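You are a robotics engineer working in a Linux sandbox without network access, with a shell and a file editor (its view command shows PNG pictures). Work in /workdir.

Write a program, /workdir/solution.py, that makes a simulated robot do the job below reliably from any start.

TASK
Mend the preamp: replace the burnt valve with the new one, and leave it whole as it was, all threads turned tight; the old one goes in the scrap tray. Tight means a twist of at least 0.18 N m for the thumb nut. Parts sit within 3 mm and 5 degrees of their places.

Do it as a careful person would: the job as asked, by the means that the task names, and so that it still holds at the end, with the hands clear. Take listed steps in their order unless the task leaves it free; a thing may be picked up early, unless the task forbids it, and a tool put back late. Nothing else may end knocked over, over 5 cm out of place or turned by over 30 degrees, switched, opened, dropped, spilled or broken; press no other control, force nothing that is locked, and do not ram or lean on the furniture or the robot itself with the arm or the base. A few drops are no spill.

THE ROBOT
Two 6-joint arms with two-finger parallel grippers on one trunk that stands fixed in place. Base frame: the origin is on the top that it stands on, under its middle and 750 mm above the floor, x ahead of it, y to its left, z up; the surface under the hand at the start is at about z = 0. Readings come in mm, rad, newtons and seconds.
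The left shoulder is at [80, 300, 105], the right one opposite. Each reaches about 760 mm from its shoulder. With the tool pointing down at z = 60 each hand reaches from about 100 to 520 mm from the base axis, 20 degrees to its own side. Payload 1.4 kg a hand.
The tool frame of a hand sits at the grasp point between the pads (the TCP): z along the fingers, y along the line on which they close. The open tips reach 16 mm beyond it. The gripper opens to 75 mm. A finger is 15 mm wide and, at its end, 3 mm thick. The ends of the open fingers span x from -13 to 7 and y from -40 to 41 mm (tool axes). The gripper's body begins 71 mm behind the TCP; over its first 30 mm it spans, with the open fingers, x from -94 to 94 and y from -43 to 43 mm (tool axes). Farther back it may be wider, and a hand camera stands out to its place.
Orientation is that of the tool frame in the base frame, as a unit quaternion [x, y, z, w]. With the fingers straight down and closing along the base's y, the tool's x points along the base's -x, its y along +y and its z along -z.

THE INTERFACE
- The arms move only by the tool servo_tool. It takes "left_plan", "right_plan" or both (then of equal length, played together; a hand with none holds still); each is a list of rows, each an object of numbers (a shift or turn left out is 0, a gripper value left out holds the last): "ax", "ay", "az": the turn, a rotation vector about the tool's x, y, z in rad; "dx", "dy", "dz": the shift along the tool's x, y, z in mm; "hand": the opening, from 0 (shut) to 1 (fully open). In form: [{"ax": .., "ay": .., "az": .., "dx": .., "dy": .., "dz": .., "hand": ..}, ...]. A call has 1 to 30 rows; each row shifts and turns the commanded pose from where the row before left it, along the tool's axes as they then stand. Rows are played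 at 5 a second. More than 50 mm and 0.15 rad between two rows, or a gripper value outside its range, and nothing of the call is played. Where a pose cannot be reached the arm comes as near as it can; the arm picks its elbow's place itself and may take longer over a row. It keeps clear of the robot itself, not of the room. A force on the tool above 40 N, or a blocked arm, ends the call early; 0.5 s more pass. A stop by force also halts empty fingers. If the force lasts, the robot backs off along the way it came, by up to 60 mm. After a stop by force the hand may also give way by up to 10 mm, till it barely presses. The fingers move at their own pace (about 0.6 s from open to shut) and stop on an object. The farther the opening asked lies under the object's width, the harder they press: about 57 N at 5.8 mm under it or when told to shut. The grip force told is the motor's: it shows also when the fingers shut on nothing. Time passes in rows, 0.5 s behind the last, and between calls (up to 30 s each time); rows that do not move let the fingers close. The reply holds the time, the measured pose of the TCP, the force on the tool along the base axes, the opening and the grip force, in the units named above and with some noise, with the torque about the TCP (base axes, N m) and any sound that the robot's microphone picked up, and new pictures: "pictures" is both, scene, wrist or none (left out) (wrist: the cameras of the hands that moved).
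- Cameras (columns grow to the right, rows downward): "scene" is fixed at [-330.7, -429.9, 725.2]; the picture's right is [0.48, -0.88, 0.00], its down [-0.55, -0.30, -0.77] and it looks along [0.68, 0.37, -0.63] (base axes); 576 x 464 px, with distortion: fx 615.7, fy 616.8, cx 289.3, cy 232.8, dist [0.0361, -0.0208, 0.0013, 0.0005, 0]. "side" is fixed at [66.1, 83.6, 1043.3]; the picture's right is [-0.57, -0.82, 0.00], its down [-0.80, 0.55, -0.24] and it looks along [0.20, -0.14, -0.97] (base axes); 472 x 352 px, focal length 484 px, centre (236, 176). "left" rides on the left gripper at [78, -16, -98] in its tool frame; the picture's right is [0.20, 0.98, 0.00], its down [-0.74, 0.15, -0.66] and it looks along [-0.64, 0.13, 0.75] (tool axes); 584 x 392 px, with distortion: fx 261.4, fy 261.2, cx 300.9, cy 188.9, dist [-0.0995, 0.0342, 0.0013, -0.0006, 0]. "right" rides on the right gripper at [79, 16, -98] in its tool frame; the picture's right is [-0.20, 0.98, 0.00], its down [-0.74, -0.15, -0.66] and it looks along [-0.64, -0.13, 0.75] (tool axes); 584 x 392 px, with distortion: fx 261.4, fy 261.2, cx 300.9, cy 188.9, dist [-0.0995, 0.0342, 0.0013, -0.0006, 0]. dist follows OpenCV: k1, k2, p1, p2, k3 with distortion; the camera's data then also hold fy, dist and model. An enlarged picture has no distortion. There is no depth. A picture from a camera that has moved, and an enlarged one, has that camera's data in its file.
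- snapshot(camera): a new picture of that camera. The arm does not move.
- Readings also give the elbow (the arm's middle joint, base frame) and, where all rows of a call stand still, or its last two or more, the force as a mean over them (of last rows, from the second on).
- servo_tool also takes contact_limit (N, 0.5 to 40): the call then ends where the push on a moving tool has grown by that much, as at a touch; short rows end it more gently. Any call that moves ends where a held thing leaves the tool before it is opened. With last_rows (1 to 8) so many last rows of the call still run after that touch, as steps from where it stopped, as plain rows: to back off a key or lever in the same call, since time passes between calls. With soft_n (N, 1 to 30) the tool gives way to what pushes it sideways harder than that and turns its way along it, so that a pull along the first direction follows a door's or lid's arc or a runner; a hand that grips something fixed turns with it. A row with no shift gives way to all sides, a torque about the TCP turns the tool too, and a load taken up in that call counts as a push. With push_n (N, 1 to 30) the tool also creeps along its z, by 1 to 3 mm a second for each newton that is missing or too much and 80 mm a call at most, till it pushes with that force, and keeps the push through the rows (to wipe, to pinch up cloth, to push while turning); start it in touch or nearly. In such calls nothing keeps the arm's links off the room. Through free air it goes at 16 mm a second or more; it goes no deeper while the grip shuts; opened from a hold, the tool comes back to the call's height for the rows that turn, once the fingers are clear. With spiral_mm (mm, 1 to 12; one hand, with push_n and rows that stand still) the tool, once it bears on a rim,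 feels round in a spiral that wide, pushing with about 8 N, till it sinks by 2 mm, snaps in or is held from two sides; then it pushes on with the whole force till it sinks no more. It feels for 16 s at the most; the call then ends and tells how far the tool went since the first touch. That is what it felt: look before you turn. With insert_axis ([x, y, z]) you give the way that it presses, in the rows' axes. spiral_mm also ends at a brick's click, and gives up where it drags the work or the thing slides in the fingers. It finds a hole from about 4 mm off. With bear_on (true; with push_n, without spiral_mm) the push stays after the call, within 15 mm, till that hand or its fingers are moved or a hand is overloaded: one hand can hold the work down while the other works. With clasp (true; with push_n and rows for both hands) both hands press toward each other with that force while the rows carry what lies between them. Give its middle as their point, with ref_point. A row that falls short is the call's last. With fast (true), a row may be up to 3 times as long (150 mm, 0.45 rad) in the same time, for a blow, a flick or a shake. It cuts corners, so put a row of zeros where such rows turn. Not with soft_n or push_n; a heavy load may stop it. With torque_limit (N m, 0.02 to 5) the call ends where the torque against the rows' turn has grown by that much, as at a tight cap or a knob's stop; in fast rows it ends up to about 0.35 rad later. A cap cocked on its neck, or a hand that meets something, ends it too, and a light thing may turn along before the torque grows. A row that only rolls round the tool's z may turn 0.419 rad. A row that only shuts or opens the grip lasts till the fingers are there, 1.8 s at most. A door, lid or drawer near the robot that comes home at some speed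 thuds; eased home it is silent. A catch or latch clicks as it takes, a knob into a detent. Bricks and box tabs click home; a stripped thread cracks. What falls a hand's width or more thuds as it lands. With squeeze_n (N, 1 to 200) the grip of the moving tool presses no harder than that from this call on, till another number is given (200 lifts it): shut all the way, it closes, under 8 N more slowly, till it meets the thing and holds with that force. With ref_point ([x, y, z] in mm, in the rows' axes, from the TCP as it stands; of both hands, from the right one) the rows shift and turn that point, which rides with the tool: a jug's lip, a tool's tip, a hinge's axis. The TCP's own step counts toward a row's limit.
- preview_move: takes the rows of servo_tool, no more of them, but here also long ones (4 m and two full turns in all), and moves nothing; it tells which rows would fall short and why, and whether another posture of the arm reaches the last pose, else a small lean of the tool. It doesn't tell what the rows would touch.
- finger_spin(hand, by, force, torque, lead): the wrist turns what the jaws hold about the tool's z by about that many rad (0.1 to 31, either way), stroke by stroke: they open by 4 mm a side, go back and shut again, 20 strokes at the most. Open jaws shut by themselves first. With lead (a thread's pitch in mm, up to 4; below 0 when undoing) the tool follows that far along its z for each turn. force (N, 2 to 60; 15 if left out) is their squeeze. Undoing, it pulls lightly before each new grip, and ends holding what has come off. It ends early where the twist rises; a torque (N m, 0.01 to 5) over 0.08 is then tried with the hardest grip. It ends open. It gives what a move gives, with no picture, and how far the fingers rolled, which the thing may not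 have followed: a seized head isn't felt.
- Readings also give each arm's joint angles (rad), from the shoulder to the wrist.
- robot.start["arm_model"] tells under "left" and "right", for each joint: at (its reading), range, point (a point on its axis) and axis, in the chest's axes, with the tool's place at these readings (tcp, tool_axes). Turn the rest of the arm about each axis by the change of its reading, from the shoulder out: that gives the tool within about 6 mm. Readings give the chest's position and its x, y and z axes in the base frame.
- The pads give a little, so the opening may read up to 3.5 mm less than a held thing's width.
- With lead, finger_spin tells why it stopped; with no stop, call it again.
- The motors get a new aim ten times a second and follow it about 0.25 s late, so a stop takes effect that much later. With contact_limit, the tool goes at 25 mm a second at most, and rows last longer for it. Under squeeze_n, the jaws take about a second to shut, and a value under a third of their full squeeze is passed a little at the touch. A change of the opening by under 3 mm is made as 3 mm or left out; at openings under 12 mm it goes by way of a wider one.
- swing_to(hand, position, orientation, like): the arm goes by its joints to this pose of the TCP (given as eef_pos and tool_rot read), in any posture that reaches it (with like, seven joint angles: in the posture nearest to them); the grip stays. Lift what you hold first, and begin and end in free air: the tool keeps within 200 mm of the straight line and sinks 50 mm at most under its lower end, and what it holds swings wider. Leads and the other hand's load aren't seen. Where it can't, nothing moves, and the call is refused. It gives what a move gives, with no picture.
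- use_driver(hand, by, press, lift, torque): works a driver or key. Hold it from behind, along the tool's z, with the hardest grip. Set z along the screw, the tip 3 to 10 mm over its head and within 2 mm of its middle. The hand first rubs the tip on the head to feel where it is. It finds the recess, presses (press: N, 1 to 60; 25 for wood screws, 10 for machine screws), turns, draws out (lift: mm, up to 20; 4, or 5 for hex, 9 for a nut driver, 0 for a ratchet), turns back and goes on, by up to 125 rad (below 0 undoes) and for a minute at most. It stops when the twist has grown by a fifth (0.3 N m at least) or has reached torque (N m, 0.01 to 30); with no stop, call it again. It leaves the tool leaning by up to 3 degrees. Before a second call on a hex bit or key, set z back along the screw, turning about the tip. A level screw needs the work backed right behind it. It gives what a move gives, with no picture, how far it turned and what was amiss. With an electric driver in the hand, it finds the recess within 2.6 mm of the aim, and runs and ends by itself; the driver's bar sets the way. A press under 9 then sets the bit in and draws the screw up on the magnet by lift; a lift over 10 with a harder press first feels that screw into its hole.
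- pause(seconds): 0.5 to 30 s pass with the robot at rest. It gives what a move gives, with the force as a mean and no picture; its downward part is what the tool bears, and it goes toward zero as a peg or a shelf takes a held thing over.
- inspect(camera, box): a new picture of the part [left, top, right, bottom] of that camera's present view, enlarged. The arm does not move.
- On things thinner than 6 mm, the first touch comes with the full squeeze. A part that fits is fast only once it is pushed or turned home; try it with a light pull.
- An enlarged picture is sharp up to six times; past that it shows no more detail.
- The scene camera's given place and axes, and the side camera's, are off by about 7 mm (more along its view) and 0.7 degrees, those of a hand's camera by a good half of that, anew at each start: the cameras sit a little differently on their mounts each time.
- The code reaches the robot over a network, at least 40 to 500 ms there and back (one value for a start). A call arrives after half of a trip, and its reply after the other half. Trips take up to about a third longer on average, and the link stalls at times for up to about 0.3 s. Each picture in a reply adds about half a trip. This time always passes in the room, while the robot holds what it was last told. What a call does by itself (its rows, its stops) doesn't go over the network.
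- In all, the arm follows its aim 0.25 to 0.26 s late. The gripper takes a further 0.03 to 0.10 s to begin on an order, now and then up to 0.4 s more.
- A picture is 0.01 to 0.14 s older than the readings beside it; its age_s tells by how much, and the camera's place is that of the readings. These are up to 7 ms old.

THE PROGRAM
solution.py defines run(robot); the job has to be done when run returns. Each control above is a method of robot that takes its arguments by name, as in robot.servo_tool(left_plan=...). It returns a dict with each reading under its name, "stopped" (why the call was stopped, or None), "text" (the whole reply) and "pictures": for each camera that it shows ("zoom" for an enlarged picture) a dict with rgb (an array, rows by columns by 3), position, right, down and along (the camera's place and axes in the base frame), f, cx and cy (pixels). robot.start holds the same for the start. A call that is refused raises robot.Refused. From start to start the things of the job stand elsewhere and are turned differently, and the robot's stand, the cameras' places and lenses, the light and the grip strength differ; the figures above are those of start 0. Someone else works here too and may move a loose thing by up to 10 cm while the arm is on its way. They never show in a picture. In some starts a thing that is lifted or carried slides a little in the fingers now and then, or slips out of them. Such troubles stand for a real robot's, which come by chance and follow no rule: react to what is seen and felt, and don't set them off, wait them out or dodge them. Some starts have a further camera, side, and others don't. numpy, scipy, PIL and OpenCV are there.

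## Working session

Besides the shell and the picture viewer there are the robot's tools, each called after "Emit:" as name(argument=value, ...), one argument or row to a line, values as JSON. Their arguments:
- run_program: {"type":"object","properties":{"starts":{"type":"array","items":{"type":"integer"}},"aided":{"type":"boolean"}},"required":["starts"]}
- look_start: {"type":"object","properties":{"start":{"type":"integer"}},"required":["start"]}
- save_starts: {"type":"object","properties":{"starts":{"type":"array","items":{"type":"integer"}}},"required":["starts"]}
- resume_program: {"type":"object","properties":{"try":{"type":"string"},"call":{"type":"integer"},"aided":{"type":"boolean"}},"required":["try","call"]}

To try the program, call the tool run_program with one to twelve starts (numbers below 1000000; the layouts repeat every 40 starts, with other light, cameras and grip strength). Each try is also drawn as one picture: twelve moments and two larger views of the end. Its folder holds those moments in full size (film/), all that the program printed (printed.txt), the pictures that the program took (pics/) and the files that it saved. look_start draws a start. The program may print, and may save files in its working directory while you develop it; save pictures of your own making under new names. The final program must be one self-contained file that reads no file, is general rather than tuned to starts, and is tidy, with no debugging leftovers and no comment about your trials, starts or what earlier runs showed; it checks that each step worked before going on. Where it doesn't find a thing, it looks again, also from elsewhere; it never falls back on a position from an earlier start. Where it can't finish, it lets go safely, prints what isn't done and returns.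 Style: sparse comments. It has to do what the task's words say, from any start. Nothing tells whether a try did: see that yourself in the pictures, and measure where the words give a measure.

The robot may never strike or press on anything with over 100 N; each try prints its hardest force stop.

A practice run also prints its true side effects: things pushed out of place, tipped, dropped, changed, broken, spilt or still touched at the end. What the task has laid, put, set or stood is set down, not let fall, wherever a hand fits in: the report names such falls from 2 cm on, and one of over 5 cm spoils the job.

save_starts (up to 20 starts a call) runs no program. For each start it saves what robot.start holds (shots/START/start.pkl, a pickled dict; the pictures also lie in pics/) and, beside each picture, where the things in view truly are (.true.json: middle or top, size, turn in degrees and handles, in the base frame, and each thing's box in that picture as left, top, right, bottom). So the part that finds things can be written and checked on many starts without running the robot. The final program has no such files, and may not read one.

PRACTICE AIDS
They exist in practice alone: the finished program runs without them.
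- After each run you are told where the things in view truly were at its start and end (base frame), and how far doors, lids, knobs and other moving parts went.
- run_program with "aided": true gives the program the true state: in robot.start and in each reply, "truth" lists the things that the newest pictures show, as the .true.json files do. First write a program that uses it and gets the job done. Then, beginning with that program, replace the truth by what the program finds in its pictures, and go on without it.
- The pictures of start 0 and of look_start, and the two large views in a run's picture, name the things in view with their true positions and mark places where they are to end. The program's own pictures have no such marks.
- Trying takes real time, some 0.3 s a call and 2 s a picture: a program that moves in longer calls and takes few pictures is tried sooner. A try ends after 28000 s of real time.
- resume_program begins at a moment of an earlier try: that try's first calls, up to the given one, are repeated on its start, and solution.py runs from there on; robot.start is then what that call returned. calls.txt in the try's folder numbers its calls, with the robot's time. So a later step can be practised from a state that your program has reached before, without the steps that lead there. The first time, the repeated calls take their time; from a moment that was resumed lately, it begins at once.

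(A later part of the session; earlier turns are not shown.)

View /workdir/v/017.png

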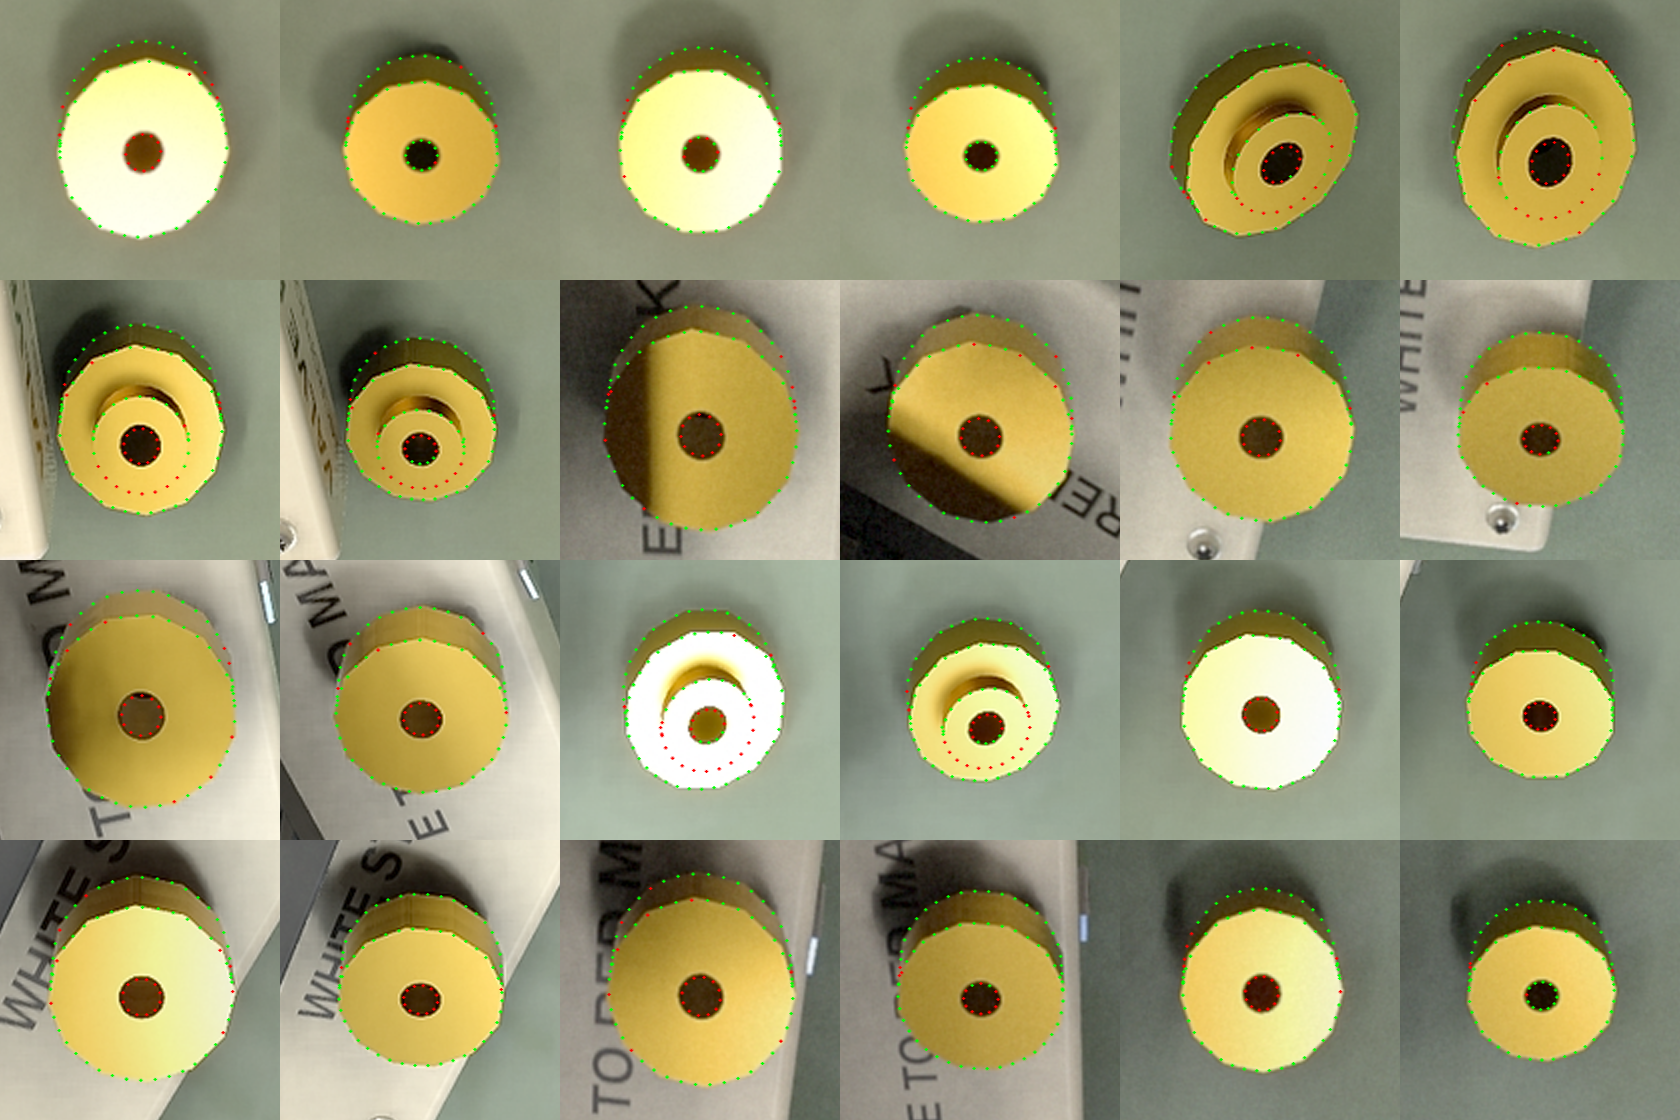

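```bash
cd /workdir && wc -l src/*.py && cat src/v1.py
```

```text
   228 src/a0.py
   278 src/a1.py
   278 src/a1_016.py
    69 src/dbg.py
    80 src/devlib.py
    39 src/e1.py
    47 src/e2.py
    33 src/e3.py
    31 src/e4.py
    28 src/e5.py
    35 src/e6.py
    13 src/e7.py
    33 src/e8.py
   271 src/j0.py
   757 src/j1.py
   647 src/j1_014.py
   732 src/j1_016.py
   381 src/v0.py
   398 src/v1.py
   383 src/v1_016.py
  4761 total
import cv2
import numpy as np
from scipy.ndimage import gaussian_filter1d
from scipy.optimize import least_squares
from scipy.spatial.transform import Rotation

rad = np.radians
X, Y, Z = np.eye(3)


# ---------------------------------------------------------------- poses

def pose(p=(0, 0, 0), turn=(0, 0, 0)):
    T = np.eye(4)
    T[:3, :3] = cv2.Rodrigues(np.array(turn, float))[0]
    T[:3, 3] = p
    return T


def inv(T):
    out = np.eye(4)
    out[:3, :3] = T[:3, :3].T
    out[:3, 3] = -T[:3, :3].T @ T[:3, 3]
    return out


def apply(T, P):
    return np.asarray(P, float) @ T[:3, :3].T + T[:3, 3]


def turn_of(T):
    return Rotation.from_matrix(T[:3, :3]).as_rotvec()


def yaw_of(T):
    return np.arctan2(T[1, 0], T[0, 0])


def wrap(a, period=2 * np.pi):
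    return (a + period / 2) % period - period / 2


def unit(v):
    return v / np.maximum(np.linalg.norm(v, axis=-1, keepdims=True), 1e-9)


def norm(v):
    return float(np.linalg.norm(v))


def frame(axes, p):
    T = np.eye(4)
    T[:3, :3] = Rotation.from_matrix(np.column_stack(axes)).as_matrix()
    T[:3, 3] = p
    return T


# ---------------------------------------------------------------- pictures

class Picture:
    def __init__(self, data):
        self.rgb = data['rgb'].astype(np.float32)
        self.size = np.array(self.rgb.shape[1::-1])
        self.f = np.array([data['f'], data.get('fy', data['f'])])
        self.c = np.array([data['cx'], data['cy']]) - 0.5
        self.dist = np.array(data.get('dist', np.zeros(5)), float)
        self.stated = frame([data['right'], data['down'], data['along']], data['position'])
        self.hidden = np.zeros(self.rgb.shape[:2], np.uint8)

    def project(self, P):
        z = np.maximum(P[..., 2], 1.0)
        x, y = np.clip(P[..., 0] / z, -3, 3), np.clip(P[..., 1] / z, -3, 3)
        k1, k2, p1, p2 = self.dist[:4]
        r = x * x + y * y
        k = 1 + k1 * r + k2 * r * r
        u = x * k + 2 * p1 * x * y + p2 * (r + 2 * x * x)
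        v = y * k + p1 * (r + 2 * y * y) + 2 * p2 * x * y
        return np.stack([u, v], -1) * self.f + self.c

    def rays(self, uv):
        K = np.array([[self.f[0], 0, self.c[0]], [0, self.f[1], self.c[1]], [0, 0, 1]])
        xy = cv2.undistortPoints(np.array(uv, float).reshape(-1, 1, 2), K, self.dist).reshape(-1, 2)
        return np.column_stack([xy, np.ones(len(xy))])

    def shows(self, uv, border=2):
        inside = ((uv >= border) & (uv <= self.size - 1 - border)).all(-1)
        ij = np.clip(np.rint(uv), 0, self.size - 1).astype(int)
        return inside & (self.hidden[ij[..., 1], ij[..., 0]] == 0)

    def sample(self, uv, image=None):
        image = self.rgb if image is None else image
        flat = uv.reshape(-1, 2).astype(np.float32)
        padded = np.pad(flat, ((0, -len(flat) % 256 or 256), (0, 0))).reshape(-1, 256, 2)
        out = cv2.remap(image, padded, None, cv2.INTER_LINEAR, borderMode=cv2.BORDER_REPLICATE)
        return out.reshape(-1, *image.shape[2:])[:len(flat)].reshape(*uv.shape[:-1], *image.shape[2:])

    def hide(self, P, margin=3):
        hull = cv2.convexHull(np.rint(self.project(P)).astype(np.int32))
        cv2.fillConvexPoly(self.hidden, hull, 1)
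        cv2.polylines(self.hidden, [hull], True, 1, 2 * margin)


# ---------------------------------------------------------------- outlines
# An outline is an array with a row for each edge point: the point, the edge's direction,
# a point on its inner side, and the colour by which that side exceeds the other (zero: any).

ANY = (0, 0, 0)
DARK = (-0.4, -0.4, -0.2)
LIGHT = (0.7, 0.2, 0.1)
BRASS = (0.6, 0, -1.0)
WOOD = (0.9, 0.1, -0.6)
RED = (0.9, -0.9, 0)


def edge(P, D, inner, colour):
    return np.hstack(np.broadcast_arrays(P, D, np.array(inner, float), np.array(colour, float)))


def line(a, b, inner, colour, step=4.0, n=None):
    a, b = np.array(a, float), np.array(b, float)
    n = n or max(2, int(norm(b - a) / step))
    return edge(a + (b - a) * ((np.arange(n) + 0.5) / n)[:, None], unit(b - a), inner, colour)


class Box:
    def __init__(self, low, high, colour, r=0.0, creases=False, brim=False, foot=True):
        self.low, self.high = np.array(low, float), np.array(high, float)
        self.colour, self.r, self.creases, self.brim, self.foot = colour, r, creases, brim, foot

    def outline(self, eye):
        mid, half = (self.low + self.high) / 2, (self.high - self.low) / 2 - self.r
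        parts = []
        for k in range(3):
            i, j = (k + 1) % 3, (k + 2) % 3
            for si, sj in ((1, 1), (1, -1), (-1, 1), (-1, -1)):
                ni, nj, along = si * np.eye(3)[i], sj * np.eye(3)[j], np.eye(3)[k]
                if not self.foot and (ni + nj)[2] < 0:
                    continue
                core = mid + ni * half[i] + nj * half[j]
                a, b = (eye - core) @ ni, (eye - core) @ nj
                both = min(a, b) > max(self.r, 0.12 * max(a, b))
                if (a > self.r) != (b > self.r):
                    side, inner, colour = ni * abs(b) + nj * abs(a), mid, self.colour
                elif both and self.creases:
                    side, inner, colour = ni + nj, mid, ANY
                elif both and self.brim and (ni + nj)[2] > 0:
                    side, inner, colour = ni + nj - 0.65 * Z, mid + Z * (half[2] + self.r), LIGHT
                else:
                    continue
                core, reach = core + self.r * unit(side), along * (half[k] - 1)
                parts.append(line(core - reach, core + reach, inner, colour))
        return np.vstack(parts) if parts else np.zeros((0, 12))

    def span(self, P, V):
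        V = np.where(np.abs(V) < 1e-9, 1e-9, V)
        a, b = (self.low + 0.2 - P) / V, (self.high - 0.2 - P) / V
        return np.minimum(a, b).max(-1), np.maximum(a, b).min(-1)

    def gap(self, P):
        out = np.maximum(self.low - P, P - self.high)
        return np.linalg.norm(np.maximum(out, 0), axis=-1) + np.minimum(out.max(-1), 0)

    def points(self):
        sides = [np.linspace(a, b, int((b - a) / 30) + 2) for a, b in zip(self.low, self.high)]
        return np.stack(np.meshgrid(*sides), -1).reshape(-1, 3)


class Cylinder:
    def __init__(self, x, y, r, z0, z1, colour, top=True, foot=True, sides=True):
        self.at, self.r, self.z0, self.z1 = np.array([x, y, 0.0]), r, z0, z1
        self.colour, self.top, self.foot, self.sides = colour, top, foot, sides

    def outline(self, eye):
        to_eye = (eye - self.at)[:2]
        facing = np.arctan2(to_eye[1], to_eye[0])
        limb = np.arccos(min(1.0, self.r / max(norm(to_eye), 1e-6)))
        mid = self.at + Z * (self.z0 + self.z1) / 2
        a = np.linspace(-np.pi, np.pi, max(12, int(self.r * 3)), endpoint=False)
        out = np.column_stack([np.cos(a), np.sin(a), 0 * a])
        ring, tangent = self.at + self.r * out, np.cross(Z, out)
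        near = np.abs(wrap(a - facing)) < limb
        parts = [np.zeros((0, 12))]
        for z, wanted, seen in ((self.z1, self.top, eye[2] > self.z1), (self.z0, self.foot, eye[2] < self.z0)):
            if wanted:
                rim = near != seen
                parts.append(edge(ring[rim] + Z * z, tangent[rim], mid, self.colour))
                if seen:
                    parts.append(edge(ring[near] + Z * z, tangent[near], mid, ANY))
        if self.sides and limb > 0.5:
            for b in (facing - limb, facing + limb):
                p = self.at + self.r * np.array([np.cos(b), np.sin(b), 0])
                parts.append(line(p + Z * self.z0, p + Z * self.z1, mid, self.colour, 2.5))
        return np.vstack(parts)

    def span(self, P, V):
        p, v = (P - self.at)[..., :2], V[..., :2]
        a = np.maximum((v * v).sum(-1), 1e-12)
        b = (p * v).sum(-1) / a
        disc = b * b - ((p * p).sum(-1) - (self.r - 0.2) ** 2) / a
        root = np.sqrt(np.maximum(disc, 0))
        vz = np.where(np.abs(V[..., 2]) < 1e-9, 1e-9, V[..., 2])
        lo, hi = (self.z0 + 0.2 - P[..., 2]) / vz, (self.z1 - 0.2 - P[..., 2]) / vz
        return np.maximum(-b - root, np.minimum(lo, hi)), np.minimum(-b + root, np.maximum(lo, hi))

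    def gap(self, P):
        out = np.stack([np.linalg.norm((P - self.at)[..., :2], axis=-1) - self.r,
                        np.maximum(self.z0 - P[..., 2], P[..., 2] - self.z1)], -1)
        return np.linalg.norm(np.maximum(out, 0), axis=-1) + np.minimum(out.max(-1), 0)

    def points(self):
        return np.array([self.at + (self.r * np.cos(a), self.r * np.sin(a), z)
                         for a in np.arange(12) * np.pi / 6 for z in (self.z0, self.z1)])


class Dome:
    """The upper half of a ball round the point at height z."""

    def __init__(self, z, r, colour):
        self.at, self.r, self.colour = Z * z, r, colour

    def outline(self, eye):
        sight, near = unit(eye - self.at), self.r / norm(eye - self.at)
        across = unit(np.cross(sight, Z + 1e-6 * X))
        a = np.linspace(-np.pi, np.pi, int(self.r * 3), endpoint=False)[:, None]
        out = np.cos(a) * across + np.sin(a) * np.cross(sight, across)
        P = self.at + self.r * (near * sight + np.sqrt(max(0, 1 - near ** 2)) * out)
        return edge(P, np.cross(sight, out), self.at, self.colour)[P[:, 2] > self.at[2]]

    def span(self, P, V):
        return Cylinder(0, 0, 0.8 * self.r, self.at[2], self.at[2] + 0.6 * self.r, ANY).span(P, V)


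class Placed:
    def __init__(self, solid, T):
        self.solid, self.T, self.back = solid, T, inv(T)

    def outline(self, eye):
        rows = self.solid.outline(apply(self.back, eye))
        return np.hstack([apply(self.T, rows[:, :3]), rows[:, 3:6] @ self.back[:3, :3],
                          apply(self.T, rows[:, 6:9]), rows[:, 9:]])

    def span(self, P, V):
        return self.solid.span(apply(self.back, P), V @ self.T[:3, :3])

    def gap(self, P):
        return self.solid.gap(apply(self.back, P))


def clearance(P, solids):
    return np.min([solid.gap(P).min(-1) for solid in solids], axis=0)


def blocked(P, eye, solids):
    V = eye - P
    out = np.zeros(P.shape[:-1], bool)
    for solid in solids:
        enter, leave = solid.span(P, V)
        out |= (enter < leave) & (leave > 0.004) & (enter < 1)
    return out


def shape(solids, screens=()):
    """The outline of these solids as a function of the eye's place."""
    def outline(eye):
        parts = []
        for solid in solids:
            rows = solid.outline(eye)
            others = [s for s in list(solids) + list(screens) if s is not solid]
            parts.append(rows[~blocked(rows[:, :3], eye, others)])
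        return np.vstack(parts)
    return outline


def drawn(pic, rows, T):
    """The pixels of an outline's points and its outward normals there."""
    P = apply(T, rows[:, :3])
    uv = pic.project(P)
    along = unit(pic.project(P + 0.5 * rows[:, 3:6] @ T[:3, :3].T) - uv)
    normal = along[:, ::-1] * (1, -1)
    inward = pic.project(P + 0.5 * unit(apply(T, rows[:, 6:9]) - P)) - uv
    return uv, normal * -np.sign((inward * normal).sum(1) + 1e-12)[:, None]


def in_picture(pic, rows, T):
    uv, normal = drawn(pic, rows, T)
    keep = (apply(T, rows[:, :3])[:, 2] > 15) & pic.shows(uv)
    return rows[keep], uv[keep], normal[keep]


def response(slope, colour):
    signed = -(slope * colour).sum(-1)
    return np.where((colour != 0).any(-1), signed, np.linalg.norm(slope, axis=-1) * 0.58)


def seek_edges(pic, rows, uv, normal, reach):
    """For each edge point, how far along its normal the picture has that edge, and how clearly."""
    s = np.arange(-reach - 3, reach + 3.01, 0.5)
    across = normal[:, ::-1] * (1, -1)
    grid = uv[:, None] + normal[:, None] * s[:, None]
    profile = sum(pic.sample(grid + k * across[:, None]) for k in (-1.2, 0, 1.2)) / 3
    slope = 2 * gaussian_filter1d(profile, 1.6, axis=1, order=1)
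    strength = response(slope, rows[:, None, 9:])
    peak = (strength >= np.roll(strength, 1, 1)) & (strength > np.roll(strength, -1, 1)) & (np.abs(s) <= reach)
    merit = np.where(peak, np.sqrt(np.maximum(strength, 0)) * np.exp(-0.6 * (s / reach) ** 2), 0)
    k, i = np.clip(merit.argmax(1), 1, len(s) - 2), np.arange(len(uv))
    a, b, c = strength[i, k - 1], strength[i, k], strength[i, k + 1]
    offset = s[k] + 0.25 * np.clip((a - c) / np.minimum(a - 2 * b + c, -1e-6), -1, 1)
    return offset, np.where(merit[i, k] > 0, np.clip((b - 1.5) / 6, 0, 1), 0)


class Fit:
    def __init__(self, T, share, count, nearby=None):
        self.T, self.share, self.count, self.nearby = T, share, count, nearby


def fit(pic, outline, T0, mm, deg, pivot=(0, 0, 0), reaches=(8, 6, 4, 3, 2, 2), start=None):
    """Pose of a thing in the camera's frame. It is expected within mm and deg (about the pivot) of T0."""
    stiff = 1 / np.r_[np.broadcast_to(mm, 3), np.broadcast_to(rad(deg), 3)] ** 2
    base, back = T0 @ pose(pivot), pose(-np.array(pivot, float))
    place = lambda x: base @ pose(x[:3], x[3:]) @ back
    moved = inv(base) @ (T0 if start is None else start) @ inv(back)
    x = np.r_[moved[:3, 3], turn_of(moved)]
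    steps = np.diag([0.05] * 3 + [5e-4] * 3)
    for reach in reaches:
        T = place(x)
        rows, uv, normal = in_picture(pic, outline(inv(T)[:3, 3]), T)
        if len(rows) < 8:
            return Fit(T, 0.0, 0)
        miss, weight = seek_edges(pic, rows, uv, normal, reach)
        J = np.column_stack([((pic.project(apply(place(x + d), rows[:, :3])) - uv) * normal).sum(1) / d.sum()
                             for d in steps])
        dx = np.zeros(6)
        for width in np.geomspace(reach, max(0.4, reach / 5), 6):
            w = weight / (1 + ((miss - J @ dx) / width) ** 2) ** 2
            dx = np.linalg.solve(J.T @ (J * w[:, None]) + np.diag(stiff), J.T @ (w * miss) - stiff * x)
        x = x + dx
    slack = np.maximum(1.0, 0.35 * pic.f[0] / apply(T, rows[:, :3])[:, 2])
    good = (weight > 0.15) & (np.abs(miss - J @ dx) < slack)
    per_pixel = np.linalg.cholesky(np.linalg.inv(J.T @ J / len(J) + 9 * np.diag(stiff)))
    return Fit(place(x), good.mean(), int(good.sum()), lambda pixels: place(x + per_pixel @ pixels))


def shifted(pic, outline, T, reach, best=3):
    """Turns of the view, up to reach pixels, that lay the outline on the picture's edges."""
    rows, uv, normal = in_picture(pic, outline(inv(T)[:3, 3]), T)
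    if len(rows) < 8:
        return [T]
    pick = slice(None, None, len(rows) // 250 + 1)
    rows, uv, normal = rows[pick], uv[pick], normal[pick]
    soft = cv2.GaussianBlur(np.sqrt(pic.rgb), (0, 0), 1.6)
    s = np.arange(-reach, reach + 1, 2.0)
    grid = np.stack(np.meshgrid(s, s), -1)[:, :, None] + uv
    slope = pic.sample(grid + 1.5 * normal, soft) - pic.sample(grid - 1.5 * normal, soft)
    score = (np.clip(response(slope, rows[:, 9:]), -0.5, 1.2) * pic.shows(grid)).mean(-1).astype(np.float32)
    peaks = np.argwhere(score == cv2.dilate(score, np.ones((5, 5))))
    peaks = sorted(peaks, key=lambda ij: -score[tuple(ij)])[:best]
    centre = uv.mean(0)
    out = []
    for i, j in peaks:
        a, b = unit(pic.rays([centre, centre + (s[j], s[i])]))
        out.append(pose(turn=np.cross(a, b)) @ T)
    return out


def match(pic, outline, T0, mm, deg, reach=12, pivot=(0, 0, 0)):
    """The best fit from several starts; while it is poor, from yet more starts round it."""
    refine = lambda T: fit(pic, outline, T0, mm, deg, pivot, start=T)
    best = max(map(refine, [T0] + shifted(pic, outline, T0, reach, 2 + reach // 20)), key=lambda f: f.count)
    for pixels in np.random.default_rng(0).normal(0, 4, (40, 6)):
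        if best.count and best.share < 0.85:
            best = max(best, refine(best.nearby(pixels)), key=lambda f: f.count)
    return best


def search(pic, camera, outline, poses, tiles, step=6.0):
    """These poses shifted over a level square, that many tiles of 15 steps wide; the likeliest first."""
    soft = cv2.GaussianBlur(np.sqrt(pic.rgb), (0, 0), 2.7)
    square = lambda n, pitch: np.stack(np.meshgrid(*[(np.arange(n) - (n - 1) / 2) * pitch] * 2, 0), -1).reshape(-1, 3)
    view, shifts, found = inv(camera), square(15, step), []
    for T in (pose(tile) @ T for tile in square(tiles, 15 * step) for T in poses):
        rows = outline(apply(inv(T), camera[:3, 3]))
        rows = rows[::len(rows) // 70 + 1]
        normal = drawn(pic, rows, view @ T)[1] * 4.2
        uv = pic.project(apply(view, apply(T, rows[:, :3]) + shifts[:, None]))
        slope = pic.sample(uv + normal, soft) - pic.sample(uv - normal, soft)
        clear = np.clip(response(slope, rows[:, 9:]) * np.where(rows[:, 9:].any(1), 1, 0.4), -1, 2)
        shown = pic.shows(uv)
        score = (clear * shown).sum(1) / (0.7 * shown.sum(1) + 0.3 * len(rows))
        found += [(score[k], pose(shifts[k]) @ T) for k in np.argsort(-score)[:8]]
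    return [T for _, T in sorted(found, key=lambda f: -f[0])]


def distinct(poses, count, differ):
    out = []
    for T in poses:
        if len(out) < count and all(differ(T, U) for U in out):
            out.append(T)
    return out
```

```bash
cd /workdir && cat src/a1.py
```

```text
# ---------------------------------------------------------------- the arms

# A finger's outline in the tool frame, with the jaws shut; the left hand is the mirror image.
FINGERS = np.array([
    [[5.6, -23.7, -69.9], [7.0, -22.2, -49.8], [7.3, -6.7, -13.2], [7.2, -2.1, 13.0],
     [6.5, 0.1, 14.7], [-5.9, 0.5, 13.1], [-45.0, -1.5, -30.4]],
    [[6.3, 25.7, -62.1], [6.6, 25.5, -54.9], [6.6, 7.9, -12.9], [6.4, 3.2, 13.6],
     [6.0, 0.6, 16.5], [-8.6, 0.0, 10.3], [-45.0, 2.2, -30.3]]])
FINGER_EDGES = ((1, 2), (2, 3), (3, 5), (5, 6), (2, 6), (1, 6), (4, 7), (6, 8), (5, 7))
RAILS = np.array([[[6.6, -11.5, -64.6], [6.6, -5.5, -64.6]], [[-0.7, 6.0, -71.2], [-0.5, 24.0, -71.3]]])
MOUNTS = {'right': pose([78.6, 16.3, -98.3], rad([-29.51, -36.24, 96.81])),
          'left': pose([78.6, -16.3, -98.7], rad([-34.34, -27.98, 74.72]))}
OPEN = 75.0
TIP = 15.0
STICTION = rad([0.4, 0.8, 0.8, 0.5, 0.5, 0.6])
LAG = rad([0.28, 0.6, 0.62, 0.4, 0.38, 0.45])
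STIFFNESS = np.array([80.0, 80, 80, 10, 10, 10])
SHAKE = (1.5, -1.35, 1.2, -1.05, 0.95, -0.85, 0.75, -0.65, 0.55, -0.45, 0.3, 0)


class Trouble(Exception):
    pass


class Slipped(Trouble):
    pass


class Missing(Trouble):
    def __init__(self, thing):
        super().__init__(f'the {thing.name} is not to be seen')
        self.thing = thing


def hand_pose(p, yaw, lean=0.0, toward=None):
    """Fingers down at p, the camera looking along yaw; the fingers lean toward that bearing."""
    toward = yaw if toward is None else toward
    return pose(p, lean * np.array([np.sin(toward), -np.cos(toward), 0])) @ pose(turn=Z * yaw) @ pose(turn=Y * np.pi)


def blend(A, B, share):
    out = A @ pose(turn=turn_of(inv(A) @ B) * share)
    out[:3, 3] = A[:3, 3] + (B[:3, 3] - A[:3, 3]) * share
    return out


class Arm:
    def __init__(self, robot, side, readings):
        self.robot, self.side, self.readings = robot, side, readings
        model, chest = robot.start['arm_model'][side], np.array(robot.start['chest position'])
        self.used = [i for i, axis in enumerate(model['axis']) if norm(axis) > 0.5]
        self.zero = np.array(model['at'])[self.used]
        self.low, self.high = (np.array(model['range'])[self.used] + rad([1.2, -1.2])).T
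        self.pivots = np.array(model['point'])[self.used] + chest
        self.axes = unit(np.array(model['axis'])[self.used])
        self.home = frame(model['tool_axes'], np.array(model['tcp']) + chest)
        self.mirror = np.array([1, 1 if side == 'right' else -1, 1])
        self.mount, self.lens = MOUNTS[side], Picture(robot.start['pictures'][side])
        self.offset = np.zeros(6)
        self.aim, self.holds, self.sightings = self.q, 0.0, []

    def read(self, name):
        return np.array(self.readings[f'{self.side}_{name}'])

    q = property(lambda self: self.read('joint angles')[self.used])
    width = property(lambda self: float(self.read('width')))
    tool = property(lambda self: self.forward(self.q + self.offset))
    T = tool
    camera = property(lambda self: self.tool @ self.mount)

    def chain(self, q):
        T, points, axes = np.eye(4), [], []
        for point, axis, angle in zip(self.pivots, self.axes, q - self.zero):
            points.append(apply(T, point))
            axes.append(T[:3, :3] @ axis)
            T = T @ pose(point, axis * angle) @ pose(-point)
        return T @ self.home, np.array(points), np.array(axes)

    def forward(self, q):
        return self.chain(q)[0]

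    def solve(self, T, near=None, point=(0, 0, 0)):
        """Motor angles for the true pose T. At a joint's end the point keeps its place and the tool leans."""
        q = np.clip(self.aim if near is None else near, self.low, self.high)
        for _ in range(40):
            now, points, axes = self.chain(q + self.offset)
            p = apply(now, point)
            miss = np.r_[apply(T, point) - p, 25 * turn_of(T @ inv(now))]
            J = np.vstack([np.cross(axes, p - points).T, 25 * axes.T])
            free = np.ones(6, bool)
            for _ in range(3):
                step = np.linalg.solve((J * free).T @ (J * free) + 2 * np.eye(6), (J * free).T @ miss)
                free &= ~(((q <= self.low) & (step < 0)) | ((q >= self.high) & (step > 0)))
            before, q = q, np.clip(q + step * min(1, 0.35 / (np.abs(step).max() + 1e-12)), self.low, self.high)
            if np.abs(q - before).max() < 2e-5:
                break
        return q

    def shortfall(self, T):
        """How far the arm stays from T: degrees of lean, and as many again for each mm."""
        off = inv(T) @ self.forward(self.solve(T, self.zero) + self.offset)
        return np.degrees(norm(turn_of(off))) + norm(off[:3, 3])

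    def call(self, name, **options):
        reply = getattr(self.robot, name)(**options)
        self.readings.update({k: v for k, v in reply.items() if k.startswith(('left_', 'right_'))})
        return reply

    def play(self, aims, opening=None, **options):
        """Lead the motors' aim through these joint angles, after setting the jaws; returns the last reply."""
        rows = [] if opening is None else [{'hand': float(np.clip(opening / OPEN, 0, 1))}]
        T, pace = self.forward(self.aim), 3 if options.get('fast') else 1
        for q in aims:
            goal = self.forward(q)
            whole = inv(T) @ goal
            n = int(max(norm(whole[:3, 3]) / 48, norm(turn_of(whole)) / 0.146) / pace) + 1
            for after in [blend(T, goal, k / n) for k in range(1, n)] + [goal]:
                step, T = inv(T) @ after, after
                rows.append(dict(zip(('dx', 'dy', 'dz', 'ax', 'ay', 'az'),
                                     np.r_[step[:3, 3], turn_of(step)].tolist())))
            self.aim = q
        if opening:
            self.holds = 0.0
        for k in range(0, len(rows), 30):
            reply = self.call('servo_tool', **{f'{self.side}_plan': rows[k:k + 30]}, **options)
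            reply['cut'] = bool(reply['stopped']) or 'out of reach' in reply['text']
            if reply['cut']:
                self.aim = self.q
                break
        if self.holds and reply['stopped']:
            self.call('pause', seconds=1)
        if self.width < self.holds - 8:
            self.holds = 0.0
            raise Slipped('a thing slipped out of the fingers')
        if reply['cut'] and 'torque_limit' not in options:
            raise Trouble(f'the {self.side} arm is stopped on its way')
        return reply

    def route(self, poses, step=30.0, turn=0.13, point=(0, 0, 0), since=None):
        """Joint angles along straight lines through these true poses."""
        q, T, out = self.q, self.tool if since is None else since, []
        for goal in poses:
            whole = inv(T) @ goal
            n = int(max(norm(whole[:3, 3]) / step, norm(turn_of(whole)) / turn)) + 1
            for k in range(1, n + 1):
                q = self.solve(blend(T, goal, k / n), q, point)
                out.append(q)
            T = goal
        return out

    def led(self, path):
        """The aims that make the motors follow this path despite their friction."""
        out, before, lead = [], self.q, np.clip((self.aim - self.q) / LAG, -1, 1)
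        for q in path:
            lead = np.clip(lead + (q - before) / rad(0.1), -1, 1)
            out.append(np.clip(q + lead * LAG, self.low - rad(0.9), self.high + rad(0.9)))
            before = q
        return out

    def move(self, *poses, step=30.0, turn=0.13, point=(0, 0, 0), free=True, **options):
        """Follow the poses. In free air, what the joints miss is put down to their sag."""
        path = self.route(poses, step, turn, point)
        reply = self.play(self.led(path), **options)
        if free and not reply['cut']:
            self.aim = self.aim + 0.35 * np.clip(self.q - path[-1], -STICTION, STICTION)
        return reply

    def press(self, T, force):
        """Hold the pose, bear straight down with about this force and ease off again."""
        q = self.solve(T, self.q)
        tool, points, axes = self.chain(q + self.offset)
        push = -np.cross(axes, tool[:3, 3] - points)[:, 2] * force / 1000 / STIFFNESS
        shares = (0, 0.2, 0.4, 0.55, 0.7, 0.8, 0.9, 1, 1, 1, 1, 0.8, 0.6, 0.4, 0.2, 0.1)
        return self.play([np.clip(q + push * share, self.low, self.high) for share in shares])

    def settle(self, T, within=0.8, tries=4, point=(0, 0, 0)):
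        """Shake the joints down on to T; returns the distance that is left."""
        goal = self.solve(T, point=point)
        for k in range(tries):
            self.play([np.clip(goal + STICTION * a * (1, 1, -1, 1, 1, 1), self.low - rad(0.9),
                               self.high + rad(0.9)) for a in SHAKE])
            miss = norm(apply(self.tool, point) - apply(self.forward(goal + self.offset), point))
            if miss < within:
                break
            self.aim = self.aim + (0.9 if miss > 2 else 0.5) * (self.q - goal)
        return miss

    def grip(self, opening, squeeze=200):
        return self.play([], opening, squeeze_n=squeeze)

    def bearing(self, p):
        return np.arctan2(*(np.array(p) - self.pivots[0])[1::-1])

    def box(self, P, zoom):
        """The part of the picture, smaller by zoom, around a point in the camera's frame."""
        half = self.lens.size / zoom / 2
        centre = np.clip(self.lens.project(np.array(P)), half, self.lens.size - half)
        return np.r_[centre - half, centre + half]

    def fingers(self):
        return (FINGERS + np.array([-1, 1])[:, None, None] * Y * self.width / 2) * self.mirror

    def points(self, opening):
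        """Points all over the hand, in the tool frame."""
        parts = [Box((-94, -43, -101), (94, 43, -71), ANY).points(), Box((-50, -62, -75), (10, 62, -66), ANY).points()]
        for finger, side in zip(FINGERS, (-1, 1)):
            corners = np.vstack([finger, [[7, 0, -66], [-45, 0, -66]]]) + side * Y * opening / 2
            parts += [np.linspace(corners[i], corners[j], 7) for i, j in FINGER_EDGES]
        return np.vstack(parts) * self.mirror

    def picture(self, box=None):
        if box is None:
            reply = self.robot.snapshot(camera=self.side)
        else:
            reply = self.robot.inspect(camera=self.side, box=[int(v) for v in box])
        return Picture(next(iter(reply['pictures'].values())))

    def masked(self, pic, load=()):
        """Mark where the hand and its load hide the view."""
        parts = [np.array([[7, -62, -64], [7, 40, -64], [0, 62, -70], [25, 62, -100], [25, -62, -100]]) * self.mirror]
        for finger in self.fingers():
            y = finger[4, 1]
            parts += [np.vstack([finger[2:], [7, y, -13]]),
                      np.vstack([finger[[0, 1, 2, 6]], [7, y, -13], [7, y, -70], [-45, y, -70], [6, finger[0, 1], -72]])]
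        pic.hidden[:] = 0
        for points in parts + [apply(thing.at, thing.points) for thing in load]:
            pic.hide(apply(inv(self.mount), points))
        return pic

    def find_camera(self):
        """Measure how the camera sits on its mount from the outline of the open fingers."""
        parts = [line(a, b, a - 20 * Z, DARK, 1.2) for a, b in RAILS * self.mirror]
        for finger in self.fingers():
            parts += [line(a, b, finger.mean(0), DARK, 2.2) for a, b in zip(finger, finger[1:])]
        rows = np.vstack(parts)
        pic, stated = self.picture(), inv(MOUNTS[self.side])
        starts = []
        for depth in (-7, 0, 7):
            for T in shifted(pic, lambda eye: rows, pose(Z * depth) @ stated, 20, 2):
                starts.append(pose(apply(T, (0, 0, -25)) - apply(stated, (0, 0, -25))) @ stated)
        best = max((fit(pic, lambda eye: rows, stated, 12, 0.8, MOUNTS[self.side][:3, 3],
                        (10, 8, 6, 4, 3, 2, 2), T) for T in starts), key=lambda f: f.count)
        self.mount = inv(best.T)
        return best.share

    def calibrate(self, name, seen):
        """Find the joints' offsets that make all views of the things on the table agree."""
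        if any(name == known and np.abs(q - self.q).max() < 0.08 for known, q, _ in self.sightings[-1:]):
            return
        self.sightings = self.sightings[-13:] + [(name, self.q, self.mount @ seen)]

        def misses(degrees):
            out, before = [degrees / (1, 1, 1, 4, 4, 4)], {}
            for known, q, S in self.sightings:
                tool = self.forward(q + rad(degrees))
                yaw = yaw_of(tool @ S)
                p = tool[:3, 3] - apply(pose(turn=Z * yaw), inv(S)[:3, 3])
                out.append(np.r_[(tool @ S)[:2, 2] / rad(0.8), p[2] / 2])
                if known in before:
                    out.append(np.r_[(p - before[known][0])[:2] / 2.5, wrap(yaw - before[known][1], np.pi / 2) / rad(0.6)])
                before[known] = p, yaw
            return np.concatenate(out)

        rough = least_squares(misses, np.degrees(self.offset), loss='soft_l1', max_nfev=8).x
        self.offset = rad(least_squares(misses, rough, loss='cauchy', f_scale=2, max_nfev=6).x)

    def level(self, seen, height=0.0):
        """Correct the joints' offsets by a thing that stands upright; returns where it stands."""
        loose = np.array([1.0, 1.0, 1.0, 2.0, 1.5, 1.0])
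        for _ in range(3):
            T, points, axes = self.chain(self.q + self.offset)
            thing = T @ self.mount @ seen
            miss = np.r_[np.cross(thing[:3, 2], Z)[:2], height - thing[2, 3]]
            J = np.vstack([axes[:, :2].T, np.cross(axes, thing[:3, 3] - points)[:, 2]]) * loose
            self.offset = self.offset + loose * (np.linalg.pinv(J) @ miss)
        return self.camera @ seen
```

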